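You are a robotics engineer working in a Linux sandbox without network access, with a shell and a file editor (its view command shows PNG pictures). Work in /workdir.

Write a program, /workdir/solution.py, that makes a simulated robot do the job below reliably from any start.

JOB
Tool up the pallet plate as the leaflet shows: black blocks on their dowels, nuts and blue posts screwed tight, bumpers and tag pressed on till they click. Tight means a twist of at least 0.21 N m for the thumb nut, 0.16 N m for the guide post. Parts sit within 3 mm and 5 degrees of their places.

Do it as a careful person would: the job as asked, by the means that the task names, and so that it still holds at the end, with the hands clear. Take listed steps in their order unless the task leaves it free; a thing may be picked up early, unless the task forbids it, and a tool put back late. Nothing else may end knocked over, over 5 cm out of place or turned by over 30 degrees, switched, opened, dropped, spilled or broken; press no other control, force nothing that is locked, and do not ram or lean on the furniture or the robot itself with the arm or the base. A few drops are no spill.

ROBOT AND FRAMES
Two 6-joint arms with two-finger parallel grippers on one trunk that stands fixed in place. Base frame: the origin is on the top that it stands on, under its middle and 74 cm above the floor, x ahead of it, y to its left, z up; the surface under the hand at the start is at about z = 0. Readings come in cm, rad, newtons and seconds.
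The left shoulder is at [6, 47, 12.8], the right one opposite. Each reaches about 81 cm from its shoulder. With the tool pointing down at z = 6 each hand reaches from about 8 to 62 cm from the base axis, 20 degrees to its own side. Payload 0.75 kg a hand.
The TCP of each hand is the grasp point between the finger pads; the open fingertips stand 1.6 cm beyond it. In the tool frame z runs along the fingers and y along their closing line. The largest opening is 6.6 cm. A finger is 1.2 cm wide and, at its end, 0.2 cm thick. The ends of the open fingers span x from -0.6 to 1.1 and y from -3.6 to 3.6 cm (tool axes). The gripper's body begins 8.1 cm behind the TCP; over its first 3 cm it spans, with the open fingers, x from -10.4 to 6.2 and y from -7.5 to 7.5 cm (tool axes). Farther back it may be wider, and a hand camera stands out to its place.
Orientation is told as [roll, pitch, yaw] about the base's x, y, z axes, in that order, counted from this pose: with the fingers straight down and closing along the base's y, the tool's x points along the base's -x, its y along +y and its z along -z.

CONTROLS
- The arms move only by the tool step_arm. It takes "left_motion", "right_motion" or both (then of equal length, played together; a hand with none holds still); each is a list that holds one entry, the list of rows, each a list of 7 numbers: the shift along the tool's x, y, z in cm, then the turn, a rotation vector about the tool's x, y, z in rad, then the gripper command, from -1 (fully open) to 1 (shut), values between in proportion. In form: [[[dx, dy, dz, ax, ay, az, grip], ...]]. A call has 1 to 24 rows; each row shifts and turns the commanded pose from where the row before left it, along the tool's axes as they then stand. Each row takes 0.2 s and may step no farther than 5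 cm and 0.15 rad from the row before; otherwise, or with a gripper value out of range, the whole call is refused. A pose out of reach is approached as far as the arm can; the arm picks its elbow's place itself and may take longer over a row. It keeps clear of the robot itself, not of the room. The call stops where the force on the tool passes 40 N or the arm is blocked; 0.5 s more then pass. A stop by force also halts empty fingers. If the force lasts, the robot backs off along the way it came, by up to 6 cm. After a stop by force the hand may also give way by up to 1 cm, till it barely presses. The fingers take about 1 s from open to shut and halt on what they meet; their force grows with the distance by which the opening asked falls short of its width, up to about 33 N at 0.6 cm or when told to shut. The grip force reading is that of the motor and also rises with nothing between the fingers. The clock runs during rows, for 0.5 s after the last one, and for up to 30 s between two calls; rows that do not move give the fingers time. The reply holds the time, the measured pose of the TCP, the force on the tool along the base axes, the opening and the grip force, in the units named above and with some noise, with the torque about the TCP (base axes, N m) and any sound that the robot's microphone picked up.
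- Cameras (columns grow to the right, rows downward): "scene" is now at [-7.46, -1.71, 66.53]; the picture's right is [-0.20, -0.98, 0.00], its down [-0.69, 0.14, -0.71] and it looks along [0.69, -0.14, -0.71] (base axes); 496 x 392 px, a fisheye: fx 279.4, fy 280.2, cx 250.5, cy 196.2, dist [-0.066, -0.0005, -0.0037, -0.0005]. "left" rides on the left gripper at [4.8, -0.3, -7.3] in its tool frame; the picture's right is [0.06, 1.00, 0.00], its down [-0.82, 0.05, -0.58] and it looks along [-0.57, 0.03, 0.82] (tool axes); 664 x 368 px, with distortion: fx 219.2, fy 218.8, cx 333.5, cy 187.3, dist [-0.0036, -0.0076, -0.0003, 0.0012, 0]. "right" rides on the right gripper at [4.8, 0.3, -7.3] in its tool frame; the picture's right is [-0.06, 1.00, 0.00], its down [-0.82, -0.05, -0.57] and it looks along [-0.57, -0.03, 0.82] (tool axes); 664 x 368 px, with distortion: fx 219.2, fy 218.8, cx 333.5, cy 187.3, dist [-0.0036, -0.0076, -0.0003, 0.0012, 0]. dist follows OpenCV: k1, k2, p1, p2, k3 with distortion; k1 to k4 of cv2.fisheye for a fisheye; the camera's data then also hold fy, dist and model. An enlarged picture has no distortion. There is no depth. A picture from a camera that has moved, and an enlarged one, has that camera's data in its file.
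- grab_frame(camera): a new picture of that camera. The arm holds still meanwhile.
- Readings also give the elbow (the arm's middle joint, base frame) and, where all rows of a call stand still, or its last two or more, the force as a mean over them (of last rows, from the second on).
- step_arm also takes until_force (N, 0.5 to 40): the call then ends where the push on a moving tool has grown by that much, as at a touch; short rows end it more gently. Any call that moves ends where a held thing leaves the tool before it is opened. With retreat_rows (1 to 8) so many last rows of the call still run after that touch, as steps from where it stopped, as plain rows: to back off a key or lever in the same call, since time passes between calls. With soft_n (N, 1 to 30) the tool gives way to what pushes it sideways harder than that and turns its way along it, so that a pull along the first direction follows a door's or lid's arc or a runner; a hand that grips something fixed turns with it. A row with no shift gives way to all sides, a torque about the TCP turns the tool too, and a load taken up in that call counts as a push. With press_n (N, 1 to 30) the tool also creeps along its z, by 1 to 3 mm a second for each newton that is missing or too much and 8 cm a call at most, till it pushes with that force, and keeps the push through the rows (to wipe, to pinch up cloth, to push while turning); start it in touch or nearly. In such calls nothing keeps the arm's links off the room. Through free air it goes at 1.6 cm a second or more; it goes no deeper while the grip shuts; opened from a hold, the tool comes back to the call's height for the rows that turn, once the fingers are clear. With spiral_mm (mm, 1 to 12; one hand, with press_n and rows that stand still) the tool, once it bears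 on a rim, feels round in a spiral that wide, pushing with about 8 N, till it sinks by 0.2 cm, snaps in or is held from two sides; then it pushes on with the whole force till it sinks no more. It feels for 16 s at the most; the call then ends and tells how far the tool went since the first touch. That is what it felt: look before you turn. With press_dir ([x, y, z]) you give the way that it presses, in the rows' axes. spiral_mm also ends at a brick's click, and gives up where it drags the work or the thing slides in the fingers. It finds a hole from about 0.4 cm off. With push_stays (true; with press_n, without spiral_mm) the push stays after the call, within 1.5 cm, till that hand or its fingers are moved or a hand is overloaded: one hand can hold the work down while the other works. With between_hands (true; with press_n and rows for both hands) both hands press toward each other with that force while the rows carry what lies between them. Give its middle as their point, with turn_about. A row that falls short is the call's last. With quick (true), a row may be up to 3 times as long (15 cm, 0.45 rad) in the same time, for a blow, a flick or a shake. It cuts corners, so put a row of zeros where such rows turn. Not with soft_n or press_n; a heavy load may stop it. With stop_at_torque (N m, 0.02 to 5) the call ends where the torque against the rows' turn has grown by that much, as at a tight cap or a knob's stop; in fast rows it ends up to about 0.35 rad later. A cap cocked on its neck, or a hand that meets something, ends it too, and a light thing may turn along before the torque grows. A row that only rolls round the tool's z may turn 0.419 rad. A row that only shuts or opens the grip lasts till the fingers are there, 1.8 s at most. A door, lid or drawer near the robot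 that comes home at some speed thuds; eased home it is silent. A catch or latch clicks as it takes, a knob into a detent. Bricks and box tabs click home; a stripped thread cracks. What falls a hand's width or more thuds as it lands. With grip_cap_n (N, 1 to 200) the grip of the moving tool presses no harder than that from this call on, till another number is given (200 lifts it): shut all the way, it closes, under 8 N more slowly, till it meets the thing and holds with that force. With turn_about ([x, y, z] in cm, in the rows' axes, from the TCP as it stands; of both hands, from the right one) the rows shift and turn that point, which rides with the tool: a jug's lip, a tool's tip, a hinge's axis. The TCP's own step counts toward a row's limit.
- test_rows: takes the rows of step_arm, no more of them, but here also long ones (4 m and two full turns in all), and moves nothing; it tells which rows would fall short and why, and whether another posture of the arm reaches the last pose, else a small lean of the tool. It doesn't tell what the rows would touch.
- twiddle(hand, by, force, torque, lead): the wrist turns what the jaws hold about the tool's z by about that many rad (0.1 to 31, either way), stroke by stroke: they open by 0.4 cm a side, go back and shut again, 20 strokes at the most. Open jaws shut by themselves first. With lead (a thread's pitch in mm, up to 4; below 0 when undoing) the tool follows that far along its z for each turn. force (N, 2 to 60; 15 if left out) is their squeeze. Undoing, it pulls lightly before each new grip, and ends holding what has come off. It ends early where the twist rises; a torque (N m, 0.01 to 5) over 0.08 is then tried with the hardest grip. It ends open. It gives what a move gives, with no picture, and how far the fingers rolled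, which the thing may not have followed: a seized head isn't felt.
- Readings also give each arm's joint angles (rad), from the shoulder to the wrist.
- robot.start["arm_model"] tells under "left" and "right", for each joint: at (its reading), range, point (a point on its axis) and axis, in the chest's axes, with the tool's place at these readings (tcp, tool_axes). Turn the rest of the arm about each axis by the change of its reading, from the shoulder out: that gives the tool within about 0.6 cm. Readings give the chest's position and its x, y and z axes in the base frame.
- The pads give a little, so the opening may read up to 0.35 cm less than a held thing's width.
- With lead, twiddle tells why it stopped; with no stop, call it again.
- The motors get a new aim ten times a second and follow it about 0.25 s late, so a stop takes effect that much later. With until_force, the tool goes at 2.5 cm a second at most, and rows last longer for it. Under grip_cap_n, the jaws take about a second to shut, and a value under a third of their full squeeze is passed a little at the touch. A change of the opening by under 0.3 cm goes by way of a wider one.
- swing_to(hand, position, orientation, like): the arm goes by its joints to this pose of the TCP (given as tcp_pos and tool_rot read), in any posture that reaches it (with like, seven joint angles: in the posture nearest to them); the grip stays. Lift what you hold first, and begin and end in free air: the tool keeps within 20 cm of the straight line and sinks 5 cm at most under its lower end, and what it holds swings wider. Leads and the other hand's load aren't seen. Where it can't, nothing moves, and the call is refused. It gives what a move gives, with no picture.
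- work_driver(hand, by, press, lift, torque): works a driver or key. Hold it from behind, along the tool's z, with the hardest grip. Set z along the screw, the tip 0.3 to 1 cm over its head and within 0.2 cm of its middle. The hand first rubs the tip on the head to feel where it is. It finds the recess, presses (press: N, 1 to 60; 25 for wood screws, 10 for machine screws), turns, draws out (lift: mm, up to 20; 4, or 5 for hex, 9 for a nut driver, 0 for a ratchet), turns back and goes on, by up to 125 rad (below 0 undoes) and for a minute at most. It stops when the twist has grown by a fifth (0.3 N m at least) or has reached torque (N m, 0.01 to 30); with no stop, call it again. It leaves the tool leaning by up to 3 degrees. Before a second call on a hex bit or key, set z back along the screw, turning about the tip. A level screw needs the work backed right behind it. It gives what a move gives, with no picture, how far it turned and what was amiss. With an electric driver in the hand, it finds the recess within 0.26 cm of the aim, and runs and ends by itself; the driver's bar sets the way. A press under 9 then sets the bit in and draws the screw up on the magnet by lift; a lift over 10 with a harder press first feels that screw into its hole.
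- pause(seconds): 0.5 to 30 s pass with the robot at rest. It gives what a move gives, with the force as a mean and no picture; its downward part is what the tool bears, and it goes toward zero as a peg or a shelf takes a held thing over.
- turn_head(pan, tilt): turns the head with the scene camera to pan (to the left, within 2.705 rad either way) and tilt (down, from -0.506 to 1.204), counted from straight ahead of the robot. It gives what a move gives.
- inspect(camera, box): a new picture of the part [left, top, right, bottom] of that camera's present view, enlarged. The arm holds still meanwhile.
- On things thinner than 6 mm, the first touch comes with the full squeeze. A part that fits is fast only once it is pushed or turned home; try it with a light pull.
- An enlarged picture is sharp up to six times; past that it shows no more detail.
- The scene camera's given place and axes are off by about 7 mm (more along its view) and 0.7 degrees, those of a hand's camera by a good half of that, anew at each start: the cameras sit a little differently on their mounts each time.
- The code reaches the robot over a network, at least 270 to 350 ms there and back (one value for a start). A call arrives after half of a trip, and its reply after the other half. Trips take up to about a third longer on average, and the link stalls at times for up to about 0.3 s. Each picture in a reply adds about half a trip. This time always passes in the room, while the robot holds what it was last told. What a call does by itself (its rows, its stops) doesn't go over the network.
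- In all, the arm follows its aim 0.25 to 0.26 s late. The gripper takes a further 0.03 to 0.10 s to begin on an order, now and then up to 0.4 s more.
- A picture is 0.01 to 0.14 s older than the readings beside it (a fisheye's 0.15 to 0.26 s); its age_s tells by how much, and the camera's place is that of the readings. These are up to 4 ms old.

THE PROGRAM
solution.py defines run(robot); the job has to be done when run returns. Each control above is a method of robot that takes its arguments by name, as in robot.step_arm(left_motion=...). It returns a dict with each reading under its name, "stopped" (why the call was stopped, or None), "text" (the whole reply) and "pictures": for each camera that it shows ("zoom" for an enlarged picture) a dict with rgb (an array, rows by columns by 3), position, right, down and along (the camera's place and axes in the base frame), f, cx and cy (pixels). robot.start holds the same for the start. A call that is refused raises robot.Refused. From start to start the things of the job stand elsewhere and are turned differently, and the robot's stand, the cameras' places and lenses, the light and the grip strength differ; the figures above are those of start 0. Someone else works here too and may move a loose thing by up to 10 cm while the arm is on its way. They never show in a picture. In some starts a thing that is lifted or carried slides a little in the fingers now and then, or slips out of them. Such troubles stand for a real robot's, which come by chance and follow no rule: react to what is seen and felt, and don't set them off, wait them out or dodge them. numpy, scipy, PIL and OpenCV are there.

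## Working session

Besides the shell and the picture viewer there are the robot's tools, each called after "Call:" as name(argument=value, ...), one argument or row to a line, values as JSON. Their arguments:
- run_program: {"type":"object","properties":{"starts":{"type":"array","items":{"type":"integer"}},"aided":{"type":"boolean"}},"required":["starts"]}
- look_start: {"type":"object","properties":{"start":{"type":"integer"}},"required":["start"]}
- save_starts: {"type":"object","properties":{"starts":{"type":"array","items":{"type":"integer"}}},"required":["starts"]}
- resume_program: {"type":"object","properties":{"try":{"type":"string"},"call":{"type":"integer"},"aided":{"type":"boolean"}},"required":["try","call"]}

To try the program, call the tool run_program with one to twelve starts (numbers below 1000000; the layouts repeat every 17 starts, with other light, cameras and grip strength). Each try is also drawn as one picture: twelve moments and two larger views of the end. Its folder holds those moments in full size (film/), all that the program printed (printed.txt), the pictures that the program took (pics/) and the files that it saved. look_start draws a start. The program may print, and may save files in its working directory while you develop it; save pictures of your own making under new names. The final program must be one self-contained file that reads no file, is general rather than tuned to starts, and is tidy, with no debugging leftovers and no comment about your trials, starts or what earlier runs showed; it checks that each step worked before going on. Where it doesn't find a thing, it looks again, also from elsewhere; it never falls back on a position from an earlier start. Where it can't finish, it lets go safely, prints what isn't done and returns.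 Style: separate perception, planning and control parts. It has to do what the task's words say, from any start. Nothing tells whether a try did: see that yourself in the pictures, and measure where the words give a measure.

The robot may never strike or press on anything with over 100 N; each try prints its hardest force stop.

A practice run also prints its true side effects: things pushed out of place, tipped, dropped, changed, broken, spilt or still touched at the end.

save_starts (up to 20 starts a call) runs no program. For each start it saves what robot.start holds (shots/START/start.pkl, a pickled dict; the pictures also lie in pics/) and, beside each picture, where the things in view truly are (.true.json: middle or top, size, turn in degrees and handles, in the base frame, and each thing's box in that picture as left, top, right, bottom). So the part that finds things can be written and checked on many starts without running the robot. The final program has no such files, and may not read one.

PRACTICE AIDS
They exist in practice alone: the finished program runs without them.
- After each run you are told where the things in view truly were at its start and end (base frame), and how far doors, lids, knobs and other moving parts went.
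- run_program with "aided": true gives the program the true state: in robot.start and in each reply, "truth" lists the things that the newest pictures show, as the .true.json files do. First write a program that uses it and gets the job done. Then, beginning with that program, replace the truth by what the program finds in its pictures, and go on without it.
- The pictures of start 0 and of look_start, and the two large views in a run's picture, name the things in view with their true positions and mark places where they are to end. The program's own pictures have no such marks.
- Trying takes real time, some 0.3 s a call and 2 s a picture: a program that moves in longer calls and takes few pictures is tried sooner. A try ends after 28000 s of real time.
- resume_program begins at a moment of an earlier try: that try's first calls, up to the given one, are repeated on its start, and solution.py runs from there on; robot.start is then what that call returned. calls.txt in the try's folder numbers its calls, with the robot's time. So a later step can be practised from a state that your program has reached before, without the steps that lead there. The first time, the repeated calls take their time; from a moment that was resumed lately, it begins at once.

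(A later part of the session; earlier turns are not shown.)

```bash
cd /workdir; cat dev/src/00_head.py dev/src/10_geometry.py dev/src/20_shapes.py dev/src/25_world.py
```

```text
"""Tools up the pallet plate as its leaflet shows.

Lengths are in cm and angles in rad; a pose is a 4 x 4 matrix. The file has five parts:
geometry, the shapes of the things, perception, planning and control, and the job on top of them.
"""
import itertools
import re
from dataclasses import dataclass, field
from functools import cache, cached_property, partial

import cv2
import numpy as np
from scipy.optimize import least_squares
from scipy.spatial.transform import Rotation

cv2.setNumThreads(1)


class Setback(Exception):
    """A step did not work out; it may be tried anew."""


# ======================================================================================
# Geometry
# ======================================================================================

TOOL_DOWN = np.diag([-1.0, 1.0, -1.0, 1.0])
COMPASS = np.array([(np.cos(angle), np.sin(angle)) for angle in np.linspace(0, 2 * np.pi, 181) + 0.01])


def pose_of(position=(0, 0, 0), turn=(0, 0, 0)):
    """The pose with this origin and rotation vector."""
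    pose = np.eye(4)
    pose[:3, :3] = cv2.Rodrigues(np.asarray(turn, float))[0]
    pose[:3, 3] = position
    return pose


def upright(x, y, z=0.0, yaw=0.0):
    return pose_of((x, y, z), (0, 0, yaw))


def tool_at(x, y, z, yaw):
    """The pose of a tool that points straight down."""
    return upright(x, y, z, yaw) @ TOOL_DOWN


def inverse(pose):
    out = np.eye(4)
    out[:3, :3] = pose[:3, :3].T
    out[:3, 3] = -pose[:3, :3].T @ pose[:3, 3]
    return out


def apply(pose, points):
    return np.asarray(points, float) @ pose[:3, :3].T + pose[:3, 3]


def twist_of(pose):
    """Origin and rotation vector of a pose, as six numbers."""
    axis = np.array([pose[2, 1] - pose[1, 2], pose[0, 2] - pose[2, 0], pose[1, 0] - pose[0, 1]]) / 2
    sine = np.sqrt(axis @ axis) + 1e-15
    angle = np.arctan2(sine, (np.trace(pose) - 2) / 2)
    turn = axis * angle / sine if angle < 3 else Rotation.from_matrix(pose[:3, :3]).as_rotvec()
    return np.concatenate([pose[:3, 3], turn])


def from_twist(twist):
    return pose_of(twist[:3], twist[3:])


def shifted(pose, shift):
    """The pose moved along the axes of the frame that it is given in."""
    return pose_of(shift) @ pose


def raised(pose, height):
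    return shifted(pose, (0, 0, height))


def yaw_of(pose):
    return np.arctan2(pose[1, 0], pose[0, 0])


def tilt_of(pose):
    return np.arccos(np.clip(pose[2, 2], -1, 1))


def wrap(angle, period=2 * np.pi):
    return (angle + period / 2) % period - period / 2


def cross(first, second):
    return first[..., [1, 2, 0]] * second[..., [2, 0, 1]] - first[..., [2, 0, 1]] * second[..., [1, 2, 0]]


def unit(vectors):
    return vectors / np.maximum(np.linalg.norm(vectors, axis=-1, keepdims=True), 1e-9)


def best_of(options):
    """Of pairs of worth and choice, the one that is worth most; or None."""
    return max(options, key=lambda option: option[0], default=None)


class Solid:
    """A convex body: a rectangle (half sides `core`) widened by the radius that `profile` gives
    for each height. With no core it is a body of revolution. Its contour always shows as an edge;
    `creases` numbers the profile's points whose rings show inside the contour too."""

    def __init__(self, profile, core=(0.0, 0.0), at=(0.0, 0.0), creases=()):
        self.profile = np.array(profile, float)
        self.core = np.array(core, float)
        self.at = np.array(at, float)
        self.creases = creases
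        radius, height = self.profile.T
        slopes = unit(np.c_[np.diff(height), -np.diff(radius)])
        self.faces = np.vstack([[0, -1], slopes, [0, 1]])
        self.middle = np.r_[self.at, (height[0] + height[-1]) / 2]
        self.reach = np.hypot(np.hypot(*self.core) + radius.max(), (height[-1] - height[0]) / 2)
        angles = np.arange(16) * np.pi / 8
        ways = np.c_[np.cos(angles), np.sin(angles)]
        planes = [[0, 0, -1, -height[0]], [0, 0, 1, height[-1]]]
        for (r, z), (out, up) in zip(self.profile, slopes):
            offset = out * (np.abs(ways) @ self.core + ways @ self.at + r) + up * z
            planes += np.c_[out * ways, np.full(16, up), offset].tolist()
        self.planes = np.array(planes)

    def ring(self, radius, spacing):
        """Points around the body at one radius, with their outward directions."""
        count = int(np.clip(np.pi * radius / 2 / spacing, 2, 12))
        points, ways = [], []
        for quarter in range(4):
            angles = (quarter + (np.arange(count) + 0.5) / count) * np.pi / 2
            way = np.c_[np.cos(angles), np.sin(angles)]
            points.append(np.sign(way) * self.core + radius * way)
            ways.append(way)
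            out = np.round([np.cos(quarter * np.pi / 2), np.sin(quarter * np.pi / 2)])
            side = np.array([-out[1], out[0]])
            half = np.abs(side) @ self.core
            steps = min(int(2 * half / spacing), 40)
            along = ((np.arange(steps) + 0.5) / max(steps, 1) * 2 - 1) * half
            points.append(out * (self.core + radius) + along[:, None] * side)
            ways.append(np.tile(out, (steps, 1)))
        return np.vstack(points) + self.at, np.vstack(ways)

    @cache
    def rings(self, spacing):
        """The points of all rings, their directions, the normals below and above them, and which are creases."""
        columns = []
        for index, (radius, height) in enumerate(self.profile):
            flat, ways = self.ring(radius, spacing)
            ones = np.ones(len(flat))
            normals = [np.c_[out * ways, up * ones] for out, up in self.faces[index:index + 2]]
            columns.append((np.c_[flat, height * ones], np.c_[-ways[:, 1], ways[:, 0], 0 * ones],
                            *normals, ones * (index in self.creases) > 0))
        return [np.concatenate(column) for column in zip(*columns)]

    def outline(self, eye, spacing):
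        """Points on the edges that an eye sees, with the edges' directions."""
        spacing = 1.15 ** round(np.log(spacing) / np.log(1.15))
        ring, tangent, below, above, crease = self.rings(spacing)
        below, above = (np.sum((eye - ring) * normal, axis=1) > 0 for normal in (below, above))
        seen = np.where(crease, below | above, below ^ above)
        points, tangents = [ring[seen]], [tangent[seen]]
        corners = np.sign(COMPASS) * self.core + self.at
        for low, high, (out, up) in zip(self.profile, self.profile[1:], self.faces[1:]):
            if steps := min(int(np.hypot(*(high - low)) / spacing), 30):
                facing = out * (np.sum((eye[:2] - corners) * COMPASS, axis=1) - low[0]) + up * (eye[2] - low[1])
                for k in np.flatnonzero(facing[1:] * facing[:-1] < 0):
                    start, end = (np.append(corners[k] + r * COMPASS[k], z) for r, z in (low, high))
                    points.append(start + ((np.arange(steps) + 0.5) / steps)[:, None] * (end - start))
                    tangents.append(np.tile(unit(end - start), (steps, 1)))
        return np.concatenate(points), np.concatenate(tangents)

    def hides(self, eye, points, margin):
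        """Which points lie behind the body, grown by the margin."""
        hidden = np.zeros(len(points), bool)
        rays = points - eye
        share = np.clip(rays @ (self.middle - eye) / np.sum(rays * rays, axis=1), 0, 1)
        near = np.linalg.norm(eye + share[:, None] * rays - self.middle, axis=1) < self.reach + margin + 0.1
        if near.any():
            room = self.planes[:, 3] + margin - self.planes[:, :3] @ eye
            rate = rays[near] @ self.planes[:, :3].T
            limit = room / np.where(np.abs(rate) < 1e-9, 1e-9, rate)
            enter = np.where(rate < 0, limit, 0).max(axis=1)
            leave = np.where(rate >= 0, limit, 1).min(axis=1)
            hidden[near] = enter < np.minimum(leave, 1)
        return hidden

    def distance(self, points):
        """About how far points lie outside the body."""
        flat = np.maximum(np.abs(points[:, :2] - self.at) - self.core, 0)
        side = np.linalg.norm(flat, axis=1) - self.profile[:, 0].max()
        end = np.abs(points[:, 2] - self.middle[2]) - (self.profile[-1, 1] - self.middle[2])
        return np.hypot(np.maximum(side, 0), np.maximum(end, 0)) + np.minimum(np.maximum(side, end), 0)

    def corners(self):
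        rings = [np.c_[flat, np.full(len(flat), z)]
                 for r, z in self.profile for flat in [self.ring(r, max(r / 3, self.core.max() / 2))[0]]]
        return np.vstack(rings)


class Shape:
    """Convex solids, and flat marks on top of them such as the rims of holes."""

    def __init__(self, solids, marks=()):
        self.solids = list(solids)
        self.marks = list(marks)
        self.hull = np.vstack([solid.corners() for solid in self.solids or self.marks])
        self.height = self.hull[:, 2].max()
        self.radius = np.linalg.norm(self.hull[:, :2], axis=1).max()
        self.middle = (self.hull.min(axis=0) + self.hull.max(axis=0)) / 2

    @cached_property
    def cloud(self):
        """Points all over the surface."""
        spacing = max(0.7, self.radius / 10, self.height / 14)
        axes = [np.linspace(low, high, int((high - low) / spacing) + 2)
                for low, high in zip(self.hull.min(axis=0), self.hull.max(axis=0))]
        grid = np.stack(np.meshgrid(*axes), axis=-1).reshape(-1, 3)
        depth = self.distance(grid)
        points = np.vstack([self.hull, grid[(depth < 0.05) & (depth > -spacing / 2)]])
        return points[np.unique(np.round(points / spacing / 0.7), axis=0, return_index=True)[1]]

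    def outline(self, eye, focal, pixels):
        """Visible edge points about so many pixels apart, their directions, and their owners."""
        points, tangents, owners = [], [], []
        for index, piece in enumerate(self.solids + self.marks):
            spacing = pixels * np.linalg.norm(eye - piece.middle) / focal
            if index >= len(self.solids) and eye[2] < piece.middle[2]:
                continue
            piece_points, piece_tangents = piece.outline(eye, spacing)
            points.append(piece_points)
            tangents.append(piece_tangents)
            owners.append(np.full(len(piece_points), index))
        points, tangents, owners = np.vstack(points), np.vstack(tangents), np.concatenate(owners)
        seen = np.ones(len(points), bool)
        for index, solid in enumerate(self.solids):
            seen[owners != index] &= ~solid.hides(eye, points[owners != index], -0.02)
        return points[seen], tangents[seen], owners[seen]

    def hides(self, eye, points, margin):
        return np.any([solid.hides(eye, points, margin) for solid in self.solids], axis=0)

    def distance(self, points):
        return np.min([solid.distance(points) for solid in self.solids], axis=0)


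class Group:
    """Shapes that stand fixed to one another, each with its pose."""

    def __init__(self, members):
        self.members = members

    def outline(self, eye, focal, pixels):
        points, tangents, owners = [], [], []
        for index, (shape, pose) in enumerate(self.members):
            own_points, own_tangents, _ = shape.outline(apply(inverse(pose), eye), focal, pixels)
            own_points = apply(pose, own_points)
            seen = ~hidden(eye, own_points, self.members[:index] + self.members[index + 1:])
            points.append(own_points[seen])
            tangents.append(own_tangents[seen] @ pose[:3, :3].T)
            owners.append(np.full(seen.sum(), index))
        return np.vstack(points), np.vstack(tangents), np.concatenate(owners)


def hidden(eye, points, shapes, margin=0.03):
    """Which points lie behind any of these shapes, each given with its pose."""
    covered = np.zeros(len(points), bool)
    for shape, pose in shapes:
        back = inverse(pose)
        covered |= shape.hides(apply(back, eye), apply(back, points), margin)
    return covered


def mark(x, y, z, radius, core=(0, 0)):
    """A flat outline on a top face."""
    return Solid([(radius, z - 1e-3), (radius, z)], core, (x, y))


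# ======================================================================================
# The things of the job. A part's origin is the middle of its foot; the plate's is the middle of
# its top face, with its label toward -x.
# ======================================================================================

def box(length, width, height, rounding, **more):
    return Solid([(rounding, 0), (rounding, height)], (length / 2 - rounding, width / 2 - rounding), **more)


def capped(radius, height, bevel_width, bevel_height):
    profile = [(radius, 0), (radius, height - bevel_height), (radius - bevel_width, height)]
    return Shape([Solid(profile, creases=[1, 2])])


def peg(x, y, radius, height, tip, taper):
    return Solid([(radius, 0), (radius, height - taper), (tip, height)], at=(x, y))


def stud(x, y, height):
    return Solid([(0.4, 0), (0.4, height - 0.08), (0.32, height)], at=(x, y), creases=[2])


def nest_bar(length, dowel_hole, pin_hole):
    holes = [mark(0, 0, 2.2, 0.46), mark(dowel_hole, 0, 2.2, 0.33), mark(-pin_hole, 0, 2.2, 0.43)]
    return Shape([box(length, 4.4, 2.2, 0.5, creases=[1])], holes)


PLATE_TOP, HOLDER_TOP = 1.2, 0.8
CORNERS = [(x, y) for y in (17.51, -17.51) for x in (8.45, -8.45)]
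TAG_PEG = (-7.945, 0.26)
LONG_STUD, SHORT_STUD = (0, 12.27), (0, 4.8)
POST_STUDS = [(3.32, -3.56), (-3.32, -3.56)]
LOW_BLOCKS = [(7.636, -10.595), (-7.636, -10.595)]
TALL_BLOCK = (0, -12.6)

PLATE = Shape(
    [peg(x, y, 0.4, 1.18, 0.28, 0.34) for x, y in CORNERS]
    + [peg(*TAG_PEG, 0.4, 0.69, 0.28, 0.29), stud(*LONG_STUD, 3.46), stud(*SHORT_STUD, 3.46)]
    + [peg(5.05, 12.27, 0.305, 1.39, 0.2, 0.25), peg(-4.02, 4.8, 0.305, 1.39, 0.2, 0.25)]
    + [stud(x, y, 1.35) for x, y in POST_STUDS]
    + [peg(x, y + side * 1.305, 0.305, 1.02, 0.2, 0.24) for x, y in LOW_BLOCKS for side in (1, -1)]
    + [peg(side * 1.91, TALL_BLOCK[1], 0.305, 1.02, 0.2, 0.24) for side in (1, -1)],
    [mark(0, 17.35, 0.05, 0.51), mark(0, -17.35, 0.05, 0.51), mark(-8.965, 10.035, 0.01, 0.02, (0.695, 3.515))])

# The leaflet's sheet in the frame of its stand, and the frames that are printed on it.
SHEET = pose_of((0, 0, 0.7), (0, -np.pi / 3, 0)) @ pose_of((14.85, 0, 0))
LEAFLET_PANELS = [(-1.25, 0, (4.3, 20.1)), (3.1, 0, (8.65, 10.05)), (-10.3, -9.9, (3.4, 6.4))]

SHAPES = {
    "tag": capped(1.5, 1.2, 0.15, 0.15),
    "bumper": capped(1.0, 2.0, 0.3, 0.38),
    "long bar": nest_bar(14.8, 5.05, 5.55),
    "short bar": nest_bar(11.6, 4.02, 4.4),
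    "nut": Shape([Solid([(1.38, 0.55), (1.38, 1.34), (1.26, 1.5)], creases=[2])], [mark(0, 0, 1.5, 0.49)]),
    "pin": Shape([Solid([(0.28, 0), (0.4, 0.13), (0.4, 1.57)]),
                  Solid([(0.75, 1.57), (0.75, 2.56), (0.67, 2.64)], creases=[2]),
                  Solid([(0.4, 2.64), (0.4, 3.88), (0.18, 4.4)], creases=[2])]),
    "low block": Shape([box(4.8, 2.4, 3.6, 0.3)], [mark(side * 1.31, 0, 3.6, 0.33) for side in (1, -1)]),
    "tall block": Shape([Solid([(0.4, 0), (0.4, 8.68), (0.2, 9.35), (-0.2, 9.6)], (3.2, 1.4))],
                        [mark(side * 1.91, 0, 9.6, 0.66) for side in (1, -1)]),
    "post": capped(1.5, 13.7, 0.2, 0.2),
    "post holder": Shape([box(4.4, 12, HOLDER_TOP, 0.2)]),
    "pin holder": Shape([box(3.6, 9, 2.4, 0.2)]),
    "plate": Shape([box(20, 38, PLATE_TOP, 0.3)] + [
        Solid(piece.profile + (0, PLATE_TOP), at=piece.at) for piece in PLATE.solids]),
    "leaflet": Shape([Solid([(0.05, -0.3), (0.05, 0)], (14.8, 20.95))],
                     [mark(x, y, 0, 0.02, core) for x, y, core in LEAFLET_PANELS]),
    "leaflet stand": Shape([box(19.6, 42, 0.7, 0.1, at=(9.6, 0))]),
    "stock": Shape([box(9, 13.5, 12, 0.2)]),
    "back wall": Shape([box(2, 60, 50, 0.1, at=(0, y)) for y in (-30, 30)]),
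    "fence": Shape([box(90, 2, 50, 0.1)]),
    "arm foot": Shape([Solid([(10.6, 0), (10.6, 0.8)]), Solid([(7.3, 0), (7.3, 8)]), Solid([(5.5, 0), (5.5, 17)]),
                       box(12, 10, 8, 1, at=(-12, 0))]),
    "trunk": Shape([Solid([(5.4, 0), (5.4, 5)]), box(7.8, 7.8, 12, 1)]
                   + [Solid([(3.3, z), (3.3, z + 8)], at=(3 - 0.36 * z, 0)) for z in (12, 20, 28, 36)]),
}

# The bench's corners, and what is fixed on and around it, counted from the bolted plate.
BENCH = np.array([(-36, -60), (44, 60)])
FURNITURE = {"plate": (0, 0), "post holder": (7.95, -29), "pin holder": (9.45, 31), "stock": (36.4, 47.6),
             "back wall": (44, 0), "fence": (0, 67)}


OPEN = 6.6


class Fingers:
    """The two fingers at an opening, in the tool's frame."""

    FRONT, REAR, BACK = (0.87, 0.02, 1.6), (-0.12, 0.02, 1.6), (0.87, 0.2, 1.6)
    BACK_UP, REAR_UP = (1.415, 1.25, -1.0), (-0.825, 0.15, -1.0)
    WEDGE = [FRONT, REAR, BACK, (-0.13, 0.19, 1.6), (2.1, 2.4, -3.5), (-2.4, 0.4, -5.8), (-2.4, 2.6, -5.8),
             (2.0, 0.3, -5.8), (2.1, 2.6, -5.8)]
    KNUCKLE = [(x, y, z) for x, z in ((2.1, -3.6), (2.85, -4.6), (2.6, -5.8), (2.2, -7.1), (-2.2, -6.0))
               for y in (0.5, 2.7)]

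    def __init__(self, opening):
        self.opening = opening

    def sides(self, points):
        return [(np.array(points) + (0, self.opening / 2, 0)) * (1, side, 1) for side in (1, -1)]

    def outline(self, eye, focal, pixels):
        """The edges of the tips that stand out against the background for the hand's camera."""
        points, tangents = [], []
        for line in ((self.FRONT, self.REAR), (self.BACK, self.BACK_UP), (self.REAR, self.REAR_UP)):
            for start, end in self.sides(line):
                points.append(start + np.linspace(0.08, 0.92, 25)[:, None] * (end - start))
                tangents.append(np.tile(unit(end - start), (25, 1)))
        return np.vstack(points), np.vstack(tangents), np.zeros(150, int)

    def pieces(self):
        return self.sides(self.WEDGE) + self.sides(self.KNUCKLE)


@dataclass(frozen=True)
class Handling:
    """How a kind of part is held and fastened."""
    holds: tuple            # heights of the TCP above the part's foot, the best first
    aside: float            # of the part's axis along the tool's x, where the pads have their middle
    period: float           # the turn after which the part fits again; 0 if it is round
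    entry: float            # height above its seat at which it meets its peg or hole
    rest: float = 0.0       # height above its seat down to which it slides freely
    fastening: str = "set"  # or "click" or "screw"
    tight: float = 0.0      # the twist that the job asks for, in N m


HANDLING = {
    "tag": Handling((1.87,), 0.3, 0, 0.69, 0.25, "click"),
    "bumper": Handling((2.05,), 0.3, 0, 1.18, 0.55, "click"),
    "long bar": Handling((2.1,), 0.2, 2 * np.pi, 3.46),
    "short bar": Handling((2.1,), 0.2, 2 * np.pi, 3.46),
    "nut": Handling((1.95,), 0.05, 0, 1.26, 0.75, "screw", 0.21),
    "pin": Handling((3.3,), 0.3, 0, 1.57),
    "low block": Handling((3.0,), 0.2, np.pi, 1.02),
    "tall block": Handling((8.6,), 0.0, np.pi, 1.02),
    "post": Handling((8.6, 12.0), 0.05, 0, 1.35, 0.55, "screw", 0.16),
}

STEEL, BLOCKS = ("nut", "pin"), ("low block", "tall block")
SLABS, WALLS = ("plate", "post holder"), ("trunk", "fence", "back wall")

# The leaflet's steps in their order: each part's seat in the plate's frame.
STEPS = (
    [("tag", upright(*TAG_PEG))]
    + [("bumper", upright(*corner)) for corner in CORNERS]
    + [("long bar", upright(*LONG_STUD)), ("short bar", upright(*SHORT_STUD, yaw=np.pi))]
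    + [("nut", upright(*LONG_STUD, 2.2)), ("nut", upright(*SHORT_STUD, 2.2))]
    + [("pin", upright(-5.55, LONG_STUD[1], 0.63)), ("pin", upright(4.4, SHORT_STUD[1], 0.63))]
    + [("low block", upright(*place, yaw=np.pi / 2)) for place in LOW_BLOCKS]
    + [("tall block", upright(*TALL_BLOCK))]
    + [("post", upright(*place)) for place in POST_STUDS])


@dataclass(eq=False)
class Thing:
    kind: str
    pose: np.ndarray
    mounted: bool = False
    failed_grips: list = field(default_factory=list)

    @property
    def shape(self):
        return SHAPES[self.kind]

    @property
    def handling(self):
        return HANDLING[self.kind]

    @property
    def place(self):
        return self.pose[:3, 3]

    def apart(self, other):
        return np.linalg.norm(self.place[:2] - other.place[:2])


def placed(things):
    return [(thing.shape, thing.pose) for thing in things]


class World:
    """What is known of the bench: the plate's pose, the parts, and the things to stay clear of."""

    def __init__(self):
        self.plate = None
        self.parts = []
        self.fixtures = []
        self.lost = []

    def furnish(self, plate, shoulders):
        self.plate = plate
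        self.fixtures = [Thing(kind, plate @ upright(*place, -PLATE_TOP)) for kind, place in FURNITURE.items()]
        self.fixtures += [Thing("arm foot", upright(*shoulder[:2])) for shoulder in shoulders]
        self.fixtures.append(Thing("trunk", np.eye(4)))

    def fixture(self, kind):
        return next(thing for thing in self.fixtures if thing.kind == kind)

    def on_bench(self, points):
        local = apply(inverse(self.plate), points)[..., :2]
        return np.all((local > BENCH[0] + 1.5) & (local < BENCH[1] - 1.5), axis=-1)

    def level(self, place):
        """The height of what a part would stand on there."""
        for thing in map(self.fixture, SLABS):
            slab = thing.shape.solids[0]
            if slab.distance(apply(inverse(thing.pose), [(*place[:2], 0.4)]))[0] < 0:
                return slab.profile[-1, 1]
        return 0.0

    def loose(self, kind):
        return [part for part in self.parts if part.kind == kind and not part.mounted]

    def shortfall(self, kind):
        return sum(wanted == kind for wanted, _ in STEPS) - sum(part.kind == kind for part in self.parts)

    def next_seat(self, kind):
        done = sum(part.kind == kind and part.mounted for part in self.parts)
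        return [self.plate @ place for wanted, place in STEPS if wanted == kind][done]

    def missing(self):
        return [kind for kind in HANDLING if self.shortfall(kind) > 0]

    def note(self, found):
        """Takes in the parts found in one picture. A part that is new though none of its kind is
        missing has been moved there from nearby."""
        found, unmatched = list(found), [part for part in self.parts if not part.mounted]
        pairs = [(new, old) for new in found for old in unmatched if new.kind == old.kind]
        for new, old in sorted(pairs, key=lambda pair: pair[0].apart(pair[1])):
            if new in found and old in unmatched and new.apart(old) < (2.5 if self.shortfall(new.kind) > 0 else 12):
                old.pose = new.pose
                found.remove(new)
                unmatched.remove(old)
        self.parts += found

    def lose(self, part):
        """Strikes a part off, and keeps in mind where it was last."""
        self.parts.remove(part)
        self.lost.append(part)

    def others(self, part=None, within=25):
        """Shapes and poses of the parts that may hide some of this one."""
        return placed(other for other in self.parts if other is not part and (part is None or other.apart(part) < within))

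    def assembly(self):
        """The plate with all that is mounted on it, in the plate's frame."""
        return Group([(PLATE, np.eye(4))]
                     + [(part.shape, inverse(self.plate) @ part.pose) for part in self.parts if part.mounted])

    def targets(self, shape, seat):
        """The pegs, or else the holes, that a part meets at its seat: as one shape, and its pose."""
        def met(pieces, pose):
            tops = [(*piece.at, piece.profile[-1, 1]) for piece in pieces]
            spots = apply(inverse(seat) @ pose, tops)
            return [piece for piece, spot in zip(pieces, spots)
                    if spot[2] > 0.3 and shape.distance(np.array([[*spot[:2], 0.7]]))[0] < 0]

        for part in self.parts:
            if part.mounted and part.shape.marks and not met(PLATE.solids, self.plate):
                if holes := met(part.shape.marks, part.pose):
                    return Shape([], holes), part.pose
        return Shape(met(PLATE.solids, self.plate)), self.plate

    def spots(self, step):
        """A grid of places on the bench in front of the robot."""
        grid = np.moveaxis(np.mgrid[0:64:step, -64:65:step, 0:1], 0, -1).reshape(-1, 3).astype(float)
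        return grid[self.on_bench(grid)]


def cloud_of(things):
    return np.vstack([apply(thing.pose, thing.shape.cloud) for thing in things])
```

```bash
cd /workdir; cat dev/src/90_job.py
```

```text
# ======================================================================================
# The job
# ======================================================================================

@dataclass
class Plan:
    worth: float
    grip: np.ndarray = None
    hand: Hand = None
    part: Thing = None
    method: callable = None


class Job:
    TRIES = 10
    TILES = [(42, 42), (42, 14), (42, -14), (42, -42), (14, -33), (14, 0), (14, 33)]

    def __init__(self, robot):
        self.robot = robot  # dbg
        self.world, self.head = World(), Head(robot)
        self.hands = [Hand(Arm(robot, name), self.world) for name in ("left", "right")]

    def use(self, hand):
        """Gets the other hand out of the way."""
        for other in self.hands:
            if other is not hand:
                other.park()
        return hand

    def prepare(self):
        """Finds the plate, the leaflet and the parts, and calibrates both arms."""
        world = self.world
        for hand in self.hands:
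            hand.arm.swing(hand.arm.joints_for(hand.home))
        world.furnish(self.locate_plate(), [hand.arm.chain.shoulder for hand in self.hands])
        self.locate_leaflet()
        for place in self.TILES:
            self.scan(place)
        for hand in self.hands:
            calibrate(hand.arm, world.plate)
            hand.arm.swing(hand.arm.joints_for(hand.home))
        refit(*(hand.arm.calibration for hand in self.hands))
        for hand in self.hands: print(hand.arm.calibration.values)  # dbg
        self.seek()

    def locate_plate(self):
        for x, y in ((28, 0), (30, 8), (30, -8), (22, 0), (36, 0)):
            view, guess = self.head.look((x, y, 0), 68), upright(x, y, PLATE_TOP)
            fit = find_plate(view, guess, np.array([4, 4, 1.5, 0.01, 0.01, 0.15]), guess, 75)
            print('plate', fit and (round(fit.score, 2), fit.count, twist_of(fit.pose)))  # dbg
            if fit and fit.score > 0.4:
                return upright(*view.on_level(view.project(fit.pose[:3, 3]), PLATE_TOP), yaw_of(fit.pose))
        raise Setback("the plate is not to be seen")

    def locate_leaflet(self):
        plate = self.world.plate
        fits = (find_leaflet(self.head.look(apply(plate, (24, y, 8)), 76), plate) for y in (0, 10, -10))
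        fit = next((fit for fit in fits if fit.score > 0.4), None)
        if fit is None:
            raise Setback("the leaflet is not to be seen")
        stand = fit.pose @ inverse(SHEET)
        self.world.fixtures += [Thing("leaflet", fit.pose), Thing("leaflet stand", upright(*stand[:2, 3], 0, yaw_of(stand)))]

    def scan(self, place):
        view = self.head.look((*place[:2], 0), 56)
        keep('tile', view)  # dbg
        self.world.note(find_parts(view, self.world))
        return view

    def seek(self):
        """Looks for the parts that are missing: with the head, then with the hands, beginning where
        one was lost and where the head cannot see."""
        world = self.world
        print('   seek', world.missing(), [(p.kind, p.place.round()) for p in world.parts if world.shortfall(p.kind) < 0])  # dbg
        last_seen = [part.place for part in world.lost if part.kind in world.missing()][-1:]
        for place in last_seen + self.TILES * bool(last_seen):
            if world.missing():
                self.use(None)
                self.scan(place)
        spots = world.spots(3)
        spots = spots[~hidden(self.head.lens.eye, spots + (0, 0, 2.5), placed(world.fixtures), -0.1)]
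        in_shadow = hidden(self.head.lens.eye, spots + (0, 0, 1), placed(world.parts), 1.5)
        distance = np.linalg.norm(spots - (last_seen or [world.fixture("post holder").place])[0], axis=1)
        spots = spots[np.argsort(distance - 30 * in_shadow)]
        while len(spots) and world.missing():
            spot, spots = spots[0], spots[1:]
            hand = min(self.hands, key=lambda hand: np.linalg.norm(hand.arm.chain.shoulder - spot))
            try:
                view = self.use(hand).look_round(spot, yaw_of(hand.planner().facing(pose_of(spot)) @ TOOL_DOWN), 18)
            except Setback:
                spots = spots[np.linalg.norm(spots - spot, axis=1) > 5]
                continue
            shown = view.sees(view.project(spots), 30) & ~hidden(view.eye, spots + (0, 0, 1), placed(world.parts), 1)
            spots = spots[~shown | (np.linalg.norm(spots - spot, axis=1) > 14)]

    def choose(self, parts, method):
        """The best hand, part and grip by one of the planner's methods."""
        plans = [Plan(*plan, hand, part, method) for hand in self.hands for part in parts
                 if (plan := method(hand.planner(part), part.pose))]
        return max(plans, key=lambda plan: plan.worth, default=Plan(-np.inf))

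    def pick_up(self, plan):
        """Looks at the part from close by, plans the grip anew and takes it."""
        hand, part = self.use(plan.hand), plan.part
        hand.locate(part, plan.grip)
        again = plan.method(hand.planner(part), part.pose)
        print('   plan', hand.arm.hand, part.kind, part.place.round(1), round(plan.worth, 2), again and (round(again[0], 2), twist_of(again[1] @ TOOL_DOWN).round(2)))  # dbg
        if again is None or again[0] < min(plan.worth, Planner.AMPLE) - 0.8:
            raise Setback("it is harder to get at than it seemed")
        hand.take(part, again[1])
        return hand

    def fetch(self, kind, seat):
        """Returns a hand that holds a part of this kind and can bring it to the seat. If need be,
        the part is first moved to a better spot, or a neighbour is taken out of the way."""
        for _ in range(5):
            if self.world.shortfall(kind) > 0:
                self.seek()
            parts = self.world.loose(kind)
            if not parts:
                raise Setback("it is not to be found")
            direct = self.choose(parts, partial(Planner.direct_grip, seat=seat))
            relay = self.choose(parts, Planner.any_grip) if direct.worth < 0.3 else direct
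            if relay.worth < -1.6:
                self.clear_way(parts[0])
            elif relay.worth > direct.worth + 1:
                print('   relay')  # dbg
                self.set_aside(self.pick_up(relay), seat)
            else:
                return self.pick_up(direct)
        raise Setback("no hand can bring it to its seat")

    def clear_way(self, part):
        """Moves the loose neighbour that hinders most."""
        def hindrance(other):
            return min(other.shape.height, 10) + other.shape.radius + 5 - part.apart(other)

        print('   clear way')  # dbg
        for other in sorted(self.world.parts, key=hindrance, reverse=True):
            if other is not part and not other.mounted and hindrance(other) > 0:
                plan = self.choose([other], Planner.any_grip)
                if plan.worth > -1:
                    return self.set_aside(self.pick_up(plan), self.world.next_seat(other.kind))
        part.failed_grips.clear()
        raise Setback("no hand can take it")

    def set_aside(self, hand, seat):
        """Has a hand stand its part on a free spot, if it can on one from which it is easily mounted."""
        planner, takers = hand.planner(), [taker.planner(hand.part) for taker in self.hands]
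        takers = [taker for taker in takers if taker.posture(taker.facing(seat)) is not None]
        options = []
        for spot in planner.free_spots((16, 0)):
            if planner.posture(planner.facing(raised(spot, 6))) is None:
                continue
            if seating := planner.seating(inverse(hand.grasp), spot, min(hand.part.handling.period, np.pi)):
                plans = [taker.direct_grip(seating[1], seat) for taker in takers]
                options.append((min(seating[0], max((plan[0] for plan in plans if plan), default=-9)), seating[1]))
                if options[-1][0] > Planner.AMPLE or len(options) > 15:
                    break
        if not options:
            raise Setback("there is no free spot for it")
        hand.put_down(best_of(options)[1])

    def recover(self):
        """Leaves both hands empty."""
        for hand in self.hands:
            if hand.part and hand.has_lost_hold():
                self.world.lose(hand.forget())
            elif hand.part:
                hand.rise(2 + hand.part.handling.entry)
                self.set_aside(hand, self.world.next_seat(hand.part.kind))

    def persist(self, task, tries):
        """Tries a task till it works out."""
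        for _ in range(tries):
            try:
                self.recover()
                task()
                return True
            except Setback as setback:
                print(f"A setback: {setback}.")
                dump(self)  # dbg
        return False

    def work(self):
        """Takes the leaflet's steps in their order. Returns those that are left undone."""
        if not self.persist(self.prepare, 2):
            return STEPS
        for number, (kind, place) in enumerate(STEPS):
            seat = self.world.plate @ place
            print('==', kind, seat[:3, 3], 't', self.robot.t)  # dbg
            dump(self)  # dbg
            if not self.persist(lambda: self.fetch(kind, seat).mount(seat), self.TRIES):
                return STEPS[number:]
        return []

    def finish(self):
        """Stands down whatever is still held, and takes the hands clear."""
        if self.world.plate is not None:
            self.persist(lambda: self.use(None), 3)


def run(robot):
    job = Job(robot)
    undone = job.work()
    job.finish()
    print("Not done: " + ", ".join(kind for kind, _ in undone) + "." if undone else "The plate is tooled up.")
```

```bash
cd /workdir; cat dev/src/55_plan.py
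```

```text
# ======================================================================================
# Planning: grips and ways that keep clear of everything
# ======================================================================================

# Boxes in the tool's frame, as (x, y, z) from and to. A finger's y counts from its pad.
FINGER_BOXES = np.array([[(-0.4, 0, 0.6), (1.1, 0.6, 1.6)], [(-0.7, 0, -0.5), (1.3, 1.05, 0.6)],
                         [(-1.2, 0, -2.0), (1.7, 1.7, -0.5)], [(-1.7, 0, -3.5), (2.1, 2.4, -2.0)],
                         [(-2.5, 0, -8.1), (2.9, 2.7, -3.5)]])
BODY_BOXES = np.array([[(-3.6, -7.5, -14), (3.6, 7.5, -8.1)], [(-10.4, -3.2, -16), (0, 3.2, -8.1)],
                       [(3, -1.5, -14), (6.3, 1.5, -7.2)], [(3.3, -1.5, -7.2), (5.7, 1.5, -5.9)],
                       [(-4.5, -4.5, -28), (4.5, 4.5, -8.1)]])
BODY_BOUND = np.array([[(-10.4, -7.5, -16), (6.3, 7.5, -8.1)]])


def grip_for(opening):
    return float(np.clip(1 - 2 * opening / OPEN, -1, 1))


def gripper_boxes(opening):
    left = FINGER_BOXES + (0, opening / 2, 0)
    return np.concatenate([left, np.sort(left * (1, -1, 1), axis=1), BODY_BOXES])


def corners_of(boxes):
    return np.vstack([boxes[:, pick, range(3)] for pick in itertools.product((0, 1), repeat=3)])


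def gap(points, pose, boxes):
    """How near the points come to boxes that have this pose; below zero where they enter one."""
    local = apply(inverse(pose), points)
    local = local[np.all((local > boxes[:, 0].min(axis=0) - 4) & (local < boxes[:, 1].max(axis=0) + 4), axis=1)]
    outside = np.maximum(boxes[:, 0] - local[:, None], local[:, None] - boxes[:, 1])
    distances = np.linalg.norm(np.maximum(outside, 0), axis=2) + np.minimum(outside.max(axis=2), 0)
    return distances.min(initial=4.0)


def grip_of(handling, hold, yaw, lean=0.0, along=0.0):
    """The tool's pose in the frame of a part that it holds, turned and leaning about its closing line."""
    about_pads = pose_of((-handling.aside, 0, 0.8)) @ pose_of(turn=(0, lean, 0)) @ pose_of((0, 0, -0.8))
    return upright(along, 0, hold + 0.25 * abs(lean), yaw) @ TOOL_DOWN @ about_pads


def breadth(shape, grip):
    """A part's width between the fingers."""
    return np.ptp(shape.hull @ grip[:3, 1])


def opening_for(shape, grip):
    """The opening of the fingers as they come down round a part."""
    return min(breadth(shape, grip) + 2.0, OPEN)


def leaning(tool, pivot, out, lean):
    """The tool's pose, tipped about a point so that its fingers point more along a level direction."""
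    return pose_of(pivot, (out[1] * lean, -out[0] * lean, 0)) @ shifted(tool, -pivot)


def turns(period, count=24):
    """The turns about its axis that leave a part as good as it was."""
    return np.arange(0, 2 * np.pi - 1e-6, period or 2 * np.pi / count)


def outlook(tool, points):
    """About what share of these points the hand's camera sees past the fingers, the near ones counting most."""
    x, y, _ = apply(inverse(tool), points).T
    weights = 1 / (1 + (x * x + y * y) / 100)
    return weights @ ((x < 6.5) & (x > 0.5 - 0.35 * np.abs(y)) & (np.abs(y) < 16)) / weights.sum()


class Planner:
    """Plans for one arm among the things of the world, but for the part that it handles."""

    MARGIN = 2.0
    TIGHTEST, AMPLE = -0.2, 0.9
    ELBOW_ROOM = 8.0

    def __init__(self, calibration, world, part=None):
        self.calibration, self.chain, self.world, self.part = calibration, calibration.chain, world, part
        things = [thing for thing in world.parts + world.fixtures if thing is not part]
        self.walls = cloud_of(thing for thing in things if thing.kind in WALLS)
        self.obstacles = cloud_of(thing for thing in things if thing.kind not in WALLS)
        self.everything = np.vstack([self.walls, self.obstacles])

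    def outward(self, place):
        return unit(place[:2] - self.chain.shoulder[:2])

    def posture(self, tool):
        """The joint angles, elbow up, off the fence and well inside their ranges, that reach a pose; or None."""
        chain = self.chain
        x, y = self.outward(tool[:3, 3])
        bearing = np.arctan2(y, x)
        roll = wrap(yaw_of(tool @ TOOL_DOWN) - bearing)
        joints = self.calibration.joints(tool, np.array([bearing, 0.3, 1.5, 0, 1.3, -roll]) * chain.handedness)
        if joints is None or np.any(joints < chain.range[:, 0] + 0.1) or np.any(joints > chain.range[:, 1] - 0.1):
            return None
        elbow = apply(inverse(self.world.fixture("fence").pose) @ self.calibration.foot, chain.frames(joints)[1][2])
        return joints if joints[2] > chain.STRAIGHTEST and elbow[1] < -self.ELBOW_ROOM else None

    def within_reach(self, tool):
        """The pose, with the hand leaning as far as it takes to reach it; or None."""
        place = tool[:3, 3]
        way = np.sign(np.linalg.norm(place[:2] - self.chain.shoulder[:2]) - 35)
        for lean in np.arange(0, 0.8, 0.04):
            pose = leaning(tool, place, self.outward(place), way * lean)
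            if self.posture(pose) is not None:
                return pose
        return None

    def foot_gap(self, tool, opening):
        """How far the fingers keep from the space about the arm's foot that the robot keeps them out of."""
        corners = corners_of(gripper_boxes(opening)[:2 * len(FINGER_BOXES)])
        corners = apply(inverse(self.calibration.foot) @ tool, corners)
        return np.maximum(np.linalg.norm(corners[:, :2] - self.chain.shoulder[:2], axis=1) - 10.9, corners[:, 2] - 8).min()

    def room(self, tool, opening, rise=0.0):
        """The gripper's least clearance at a pose and on its way up from there; a little more
        where the whole outline of its body is clear too."""
        near = self.everything[np.linalg.norm(self.everything[:, :2] - tool[:2, 3], axis=1) < 24]
        boxes = gripper_boxes(opening)
        least = min(apply(tool, corners_of(BODY_BOXES))[:, 2].min() + 0.4, 2.0)
        for height in np.arange(0, rise + 0.1, 2.0):
            least = min(least, gap(near, raised(tool, height), boxes))
            if least < -0.5:
                break
        return least + 0.15 * np.clip(gap(near, tool, BODY_BOUND), -2, 1) * (least > 0.5)

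    def free_height(self, tool, opening, load=None):
        """How far a tool has to be raised to pass safely with its load, a shape and its pose."""
        near = self.obstacles[np.linalg.norm(self.obstacles[:, :2] - tool[:2, 3], axis=1) < 26]
        boxes = gripper_boxes(opening)
        for height in range(30):
            pose = raised(tool, height)
            clear = (apply(pose, (0, 0, 1.6))[2] > 1.5 and gap(near, pose, boxes) > self.MARGIN
                     and self.foot_gap(pose, opening) > 1)
            if clear and load is not None:
                shape, grasp = load
                bounds = np.array([[shape.hull.min(axis=0), shape.hull.max(axis=0)]])
                clear = (gap(near, pose @ grasp, bounds) > self.MARGIN - 0.5
                         and apply(pose @ grasp, shape.hull)[:, 2].min() > 1.5)
            if clear:
                break
        return height

    def lifted_way(self, postures, opening, load):
        """Tool poses from posture to posture, lifted over what lies between."""
        poses = []
        for start, goal in zip(postures, postures[1:]):
            first, last = (self.calibration.tool(joints)[:3, 3] for joints in (start, goal))
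            count = int(max(np.linalg.norm((last - first)[:2]) / 1.8, np.abs(goal - start).max() / 0.12)) + 2
            for joints, level in zip(np.linspace(start, goal, count), np.linspace(first[2], last[2], count)):
                pose = self.calibration.tool(joints)
                poses.append(raised(pose, level - pose[2, 3]))
        levels = np.array([pose[2, 3] + self.free_height(pose, opening, load) for pose in poses])
        apart = np.abs(np.arange(len(poses)) - np.arange(len(poses))[:, None])
        levels = np.max(levels - 1.2 * np.maximum(apart - 1, 0), axis=1)
        poses = [raised(pose, level - pose[2, 3]) for pose, level in zip(poses, levels)]
        return [pose if (near := self.within_reach(pose)) is None else near for pose in poses]

    def way(self, start, goal, opening, load=None):
        """The way between two postures. Where the direct one grazes a wall or has to climb high,
        the wrist rolls first, or last, or out in the open."""
        ends, boxes = [self.calibration.tool(joints) for joints in (start, goal)], gripper_boxes(opening)
        wanted = min(self.MARGIN, *(gap(self.walls, end, boxes) for end in ends)) - 0.3
        out_in_the_open = self.posture(self.facing(upright(24, self.chain.shoulder[1] / 2, 14)))
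        routes = []
        for stops in ([], [(goal, start)], [(start, goal)], [(out_in_the_open, start), (out_in_the_open, goal)]):
            postures = [start, *(np.append(arm[:5], wrist[5]) for arm, wrist in stops), goal]
            poses = self.lifted_way(postures, opening, load)
            lack = max(wanted - min(gap(self.walls, pose, boxes) for pose in poses), 0)
            climb = max(max(pose[2, 3] for pose in poses) - max(20, *(end[2, 3] for end in ends)), 0)
            routes.append((-30 * lack - climb - 0.1 * len(poses), poses))
            if lack + climb < 1e-3:
                break
        return best_of(routes)[1] + ends[1:]

    def lookout(self, place, yaw, height):
        """A pose, turned about as wanted, from which the hand's camera looks down on a place."""
        options = []
        choices = itertools.product(wrap(turns(0, 12)), np.linspace(-0.75, 0.75, 11), (0, -5, 5))
        for cost, turn, lean, side in sorted((abs(t) + 3 * abs(l) + 0.3 * abs(s), t, l, s) for t, l, s in choices):
            if options and -cost < best_of(options)[0]:
                break
            tool = tool_at(*place[:2], height, yaw + turn) @ pose_of((2.5, side, 0))
            tool = leaning(tool, place, self.outward(place), lean)
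            climb = self.free_height(tool, OPEN)
            tool = raised(tool, climb)
            room = min(gap(self.walls, tool, gripper_boxes(OPEN)), self.MARGIN)
            if climb < 12 and room > 0 and self.posture(tool) is not None:
                options.append((2 * (room - self.MARGIN) - cost - 0.15 * climb, tool))
        if not options:
            raise Setback("there is no place to look from")
        return best_of(options)[1]

    def grips(self, pose, awkward=False):
        """The ways to take the part where it has this pose, each with its worth. An awkward grip
        may lean, be off the middle or span the part's length."""
        shape, handling, options = self.part.shape, self.part.handling, []
        yaws, leans, shifts = turns(min(handling.period, np.pi)), [0], [0]
        if awkward:
            yaws, leans = turns(min(handling.period, np.pi / 2)), np.linspace(-0.6, 0.6, 9)
            shifts = [0, -2.5, 2.5] if shape.radius > 5 else [0]
        for (rank, hold), yaw, lean, along in itertools.product(enumerate(handling.holds), yaws, leans, shifts):
            grip = grip_of(handling, hold, yaw, lean, along)
            tool, opening = pose @ grip, opening_for(shape, grip)
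            foot_gap = self.foot_gap(tool, opening)
            if foot_gap < -1 or breadth(shape, grip) > OPEN - 1.2:
                continue
            room = min(self.room(tool, opening, 6), 0.7 * foot_gap + 0.6)
            posture = self.posture(tool) if room > self.TIGHTEST else None
            if posture is None or self.posture(raised(tool, 3.5)) is None:
                continue
            failures = sum(np.linalg.norm(twist_of(inverse(failed) @ tool) * (0.3, 0.3, 0.3, 1, 1, 1)) < 0.9
                           for failed in self.part.failed_grips)
            stretch = max(1.3 - posture[2], 0)
            strain = 0.1 * abs(posture[5]) + 0.3 * rank + 1.2 * abs(lean) + 0.2 * abs(along) + 1.5 * stretch
            options.append((room + min(room - 0.4, 0) - strain - failures, grip))
        return options

    def any_grip(self, pose):
        """The best grip for just moving the part, with its worth; or None."""
        if self.within_reach(self.facing(pose)) is None:
            return None
        best = best_of(self.grips(pose))
        return best if best and best[0] > self.AMPLE else best_of(self.grips(pose, awkward=True))

    def seating(self, grip, seat, period, screwed=False):
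        """The best of the part's poses that a seat allows when it is so held, with its worth; or None."""
        handling, options = self.part.handling, []
        sights = apply(self.world.plate, [piece.middle for piece in PLATE.solids + PLATE.marks])
        for turn in turns(period):
            pose = seat @ upright(0, 0, 0, turn)
            tool = pose @ grip
            posture = self.posture(raised(tool, handling.entry + 2.3))
            room = self.room(tool, breadth(self.part.shape, grip) + 1, 6) if posture is not None or screwed else 0
            if screwed and room < 0.2:
                return None
            if posture is not None and room > self.TIGHTEST:
                roll = posture[5] * self.chain.handedness[5]
                strain = 0.1 * abs(roll) + 0.5 * max(roll - 0.5, 0) * screwed
                options.append((room - strain + 1.5 * outlook(tool, sights), pose))
        return best_of(options)

    def mounting(self, grip, seat):
        handling = self.part.handling
        return self.seating(grip, seat, handling.period, handling.fastening == "screw")

    def direct_grip(self, pose, seat):
        """The best grip on the part at this pose with which it can be mounted too, with its worth; or None."""
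        if self.posture(self.facing(seat)) is None or self.within_reach(self.facing(pose)) is None:
            return None
        handling, mountings, options = self.part.handling, {}, []
        for awkward in (False,) if handling.fastening == "screw" else (False, True):
            for worth, grip in self.grips(pose, awkward):
                key = tuple(np.round(grip[:3].ravel() if handling.period else grip[2], 1))
                if key not in mountings:
                    mountings[key] = self.mounting(grip, seat)
                if mountings[key]:
                    options.append((worth, mountings[key][0], grip))
            if any(worth > self.AMPLE for worth, _, _ in options):
                break
        easiest = max((ease for _, ease, _ in options), default=0)
        return best_of((worth + 0.6 * (ease - easiest), grip) for worth, ease, grip in options)

    def stands(self, seat, grasp, opening, sights):
        """Poses beside a seat, the best first, from which the camera sees these points past the held part."""
        shape, mount = self.part.shape, self.calibration.mount[:3, 3]
        over = raised(seat, self.part.handling.entry + 2.2) @ inverse(grasp)
        level_axes, options = upright(0, 0, 0, yaw_of(over @ TOOL_DOWN))[:3, :3], []
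        for step in itertools.product((-2, 0, 2, 3.5, 5), (0, -4, 4, -6, 6), [0]):
            stand = shifted(over, level_axes @ step)
            climb = self.free_height(stand, opening, (shape, grasp))
            if (stand := self.within_reach(raised(stand, climb))) is not None:
                x, _, z = (apply(inverse(stand), sights) - mount).T
                screens = self.world.others(self.part, 99) + [(shape, stand @ grasp)]
                shown = (x > -0.38 * z) & (x < 0.02 * z) & ~hidden(apply(stand, mount), sights + (0, 0, 0.5), screens, 0.3)
                options.append((10 * shown.mean() - 0.3 * np.linalg.norm(step) - 0.5 * climb, stand))
        return [stand for _, stand in sorted(options, key=lambda option: -option[0])]

    def facing(self, pose):
        """A tool just over a pose, with its wrist in the middle of its range."""
        x, y = self.outward(pose[:3, 3])
        return tool_at(*pose[:2, 3], pose[2, 3] + 3, np.arctan2(y, x))

    def free_spots(self, near):
        """Poses on the bench or the plate where the part may be set down: roomy ones near a place first."""
        shape, spots = self.part.shape, []
        ample = 5 + 0.6 * shape.height
        for spot in self.world.spots(2):
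            points = self.everything[np.linalg.norm(self.everything[:, :2] - spot[:2], axis=1) < shape.radius + ample]
            for yaw in turns(0, 12)[:6] if self.part.handling.period else [0]:
                outline = apply(inverse(self.world.plate) @ upright(*spot[:2], 0, yaw), shape.hull)[:, :2]
                pose = upright(*spot[:2], PLATE_TOP * np.all(np.abs(outline) < (9.5, 18.5)), yaw)
                above = apply(inverse(pose), points[points[:, 2] > pose[2, 3] + 0.3])
                clearance = shape.distance(above * (1, 1, 0) + shape.middle).min(initial=ample)
                if clearance > 2.2:
                    spots.append((np.linalg.norm(spot[:2] - near) - 3 * clearance, pose))
        return [pose for _, pose in sorted(spots, key=lambda entry: entry[0])]


def paced(poses, pace):
    """Poses along a way, one to a row: at most `pace` cm apart, and gentler at both ends."""
    steps = [twist_of(inverse(first) @ second) for first, second in zip(poses, poses[1:])]
    marks = np.cumsum([0] + [max(np.linalg.norm(step[:3]) / pace, np.linalg.norm(step[3:]) / 0.125, 1e-6)
                             for step in steps])
    rows = int(marks[-1] + 0.9) + 2
    speeds = np.minimum(np.minimum(np.arange(rows) + 1, rows - np.arange(rows)) / 3, 1)
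    reached = np.interp(np.cumsum(speeds) / speeds.sum() * marks[-1], marks, np.arange(len(marks)))
    legs = np.minimum(reached.astype(int), len(steps) - 1)
    return [poses[leg] @ from_twist(steps[leg] * (where - leg)) for leg, where in zip(legs, reached)]


class Search:
    """Where a peg or hole may lie, counted from where it was seen, after the places tried in vain."""

    STEP = 0.025
    GRID = np.moveaxis(np.mgrid[-18:19, -18:19], 0, -1) * STEP
    CATCH = 0.095

    def __init__(self):
        squares = np.sum(self.GRID ** 2, axis=2)
        self.odds = np.exp(-0.5 * squares / 0.06 ** 2) + 0.05 * np.exp(-0.5 * squares / 0.15 ** 2)

    def missed(self, place):
        self.odds *= 1 - 0.85 * np.exp(-(np.linalg.norm(self.GRID - place, axis=2) / self.CATCH) ** 4)

    def best(self):
        return self.GRID.reshape(-1, 2)[cv2.GaussianBlur(self.odds, (0, 0), 0.06 / self.STEP).argmax()]
```

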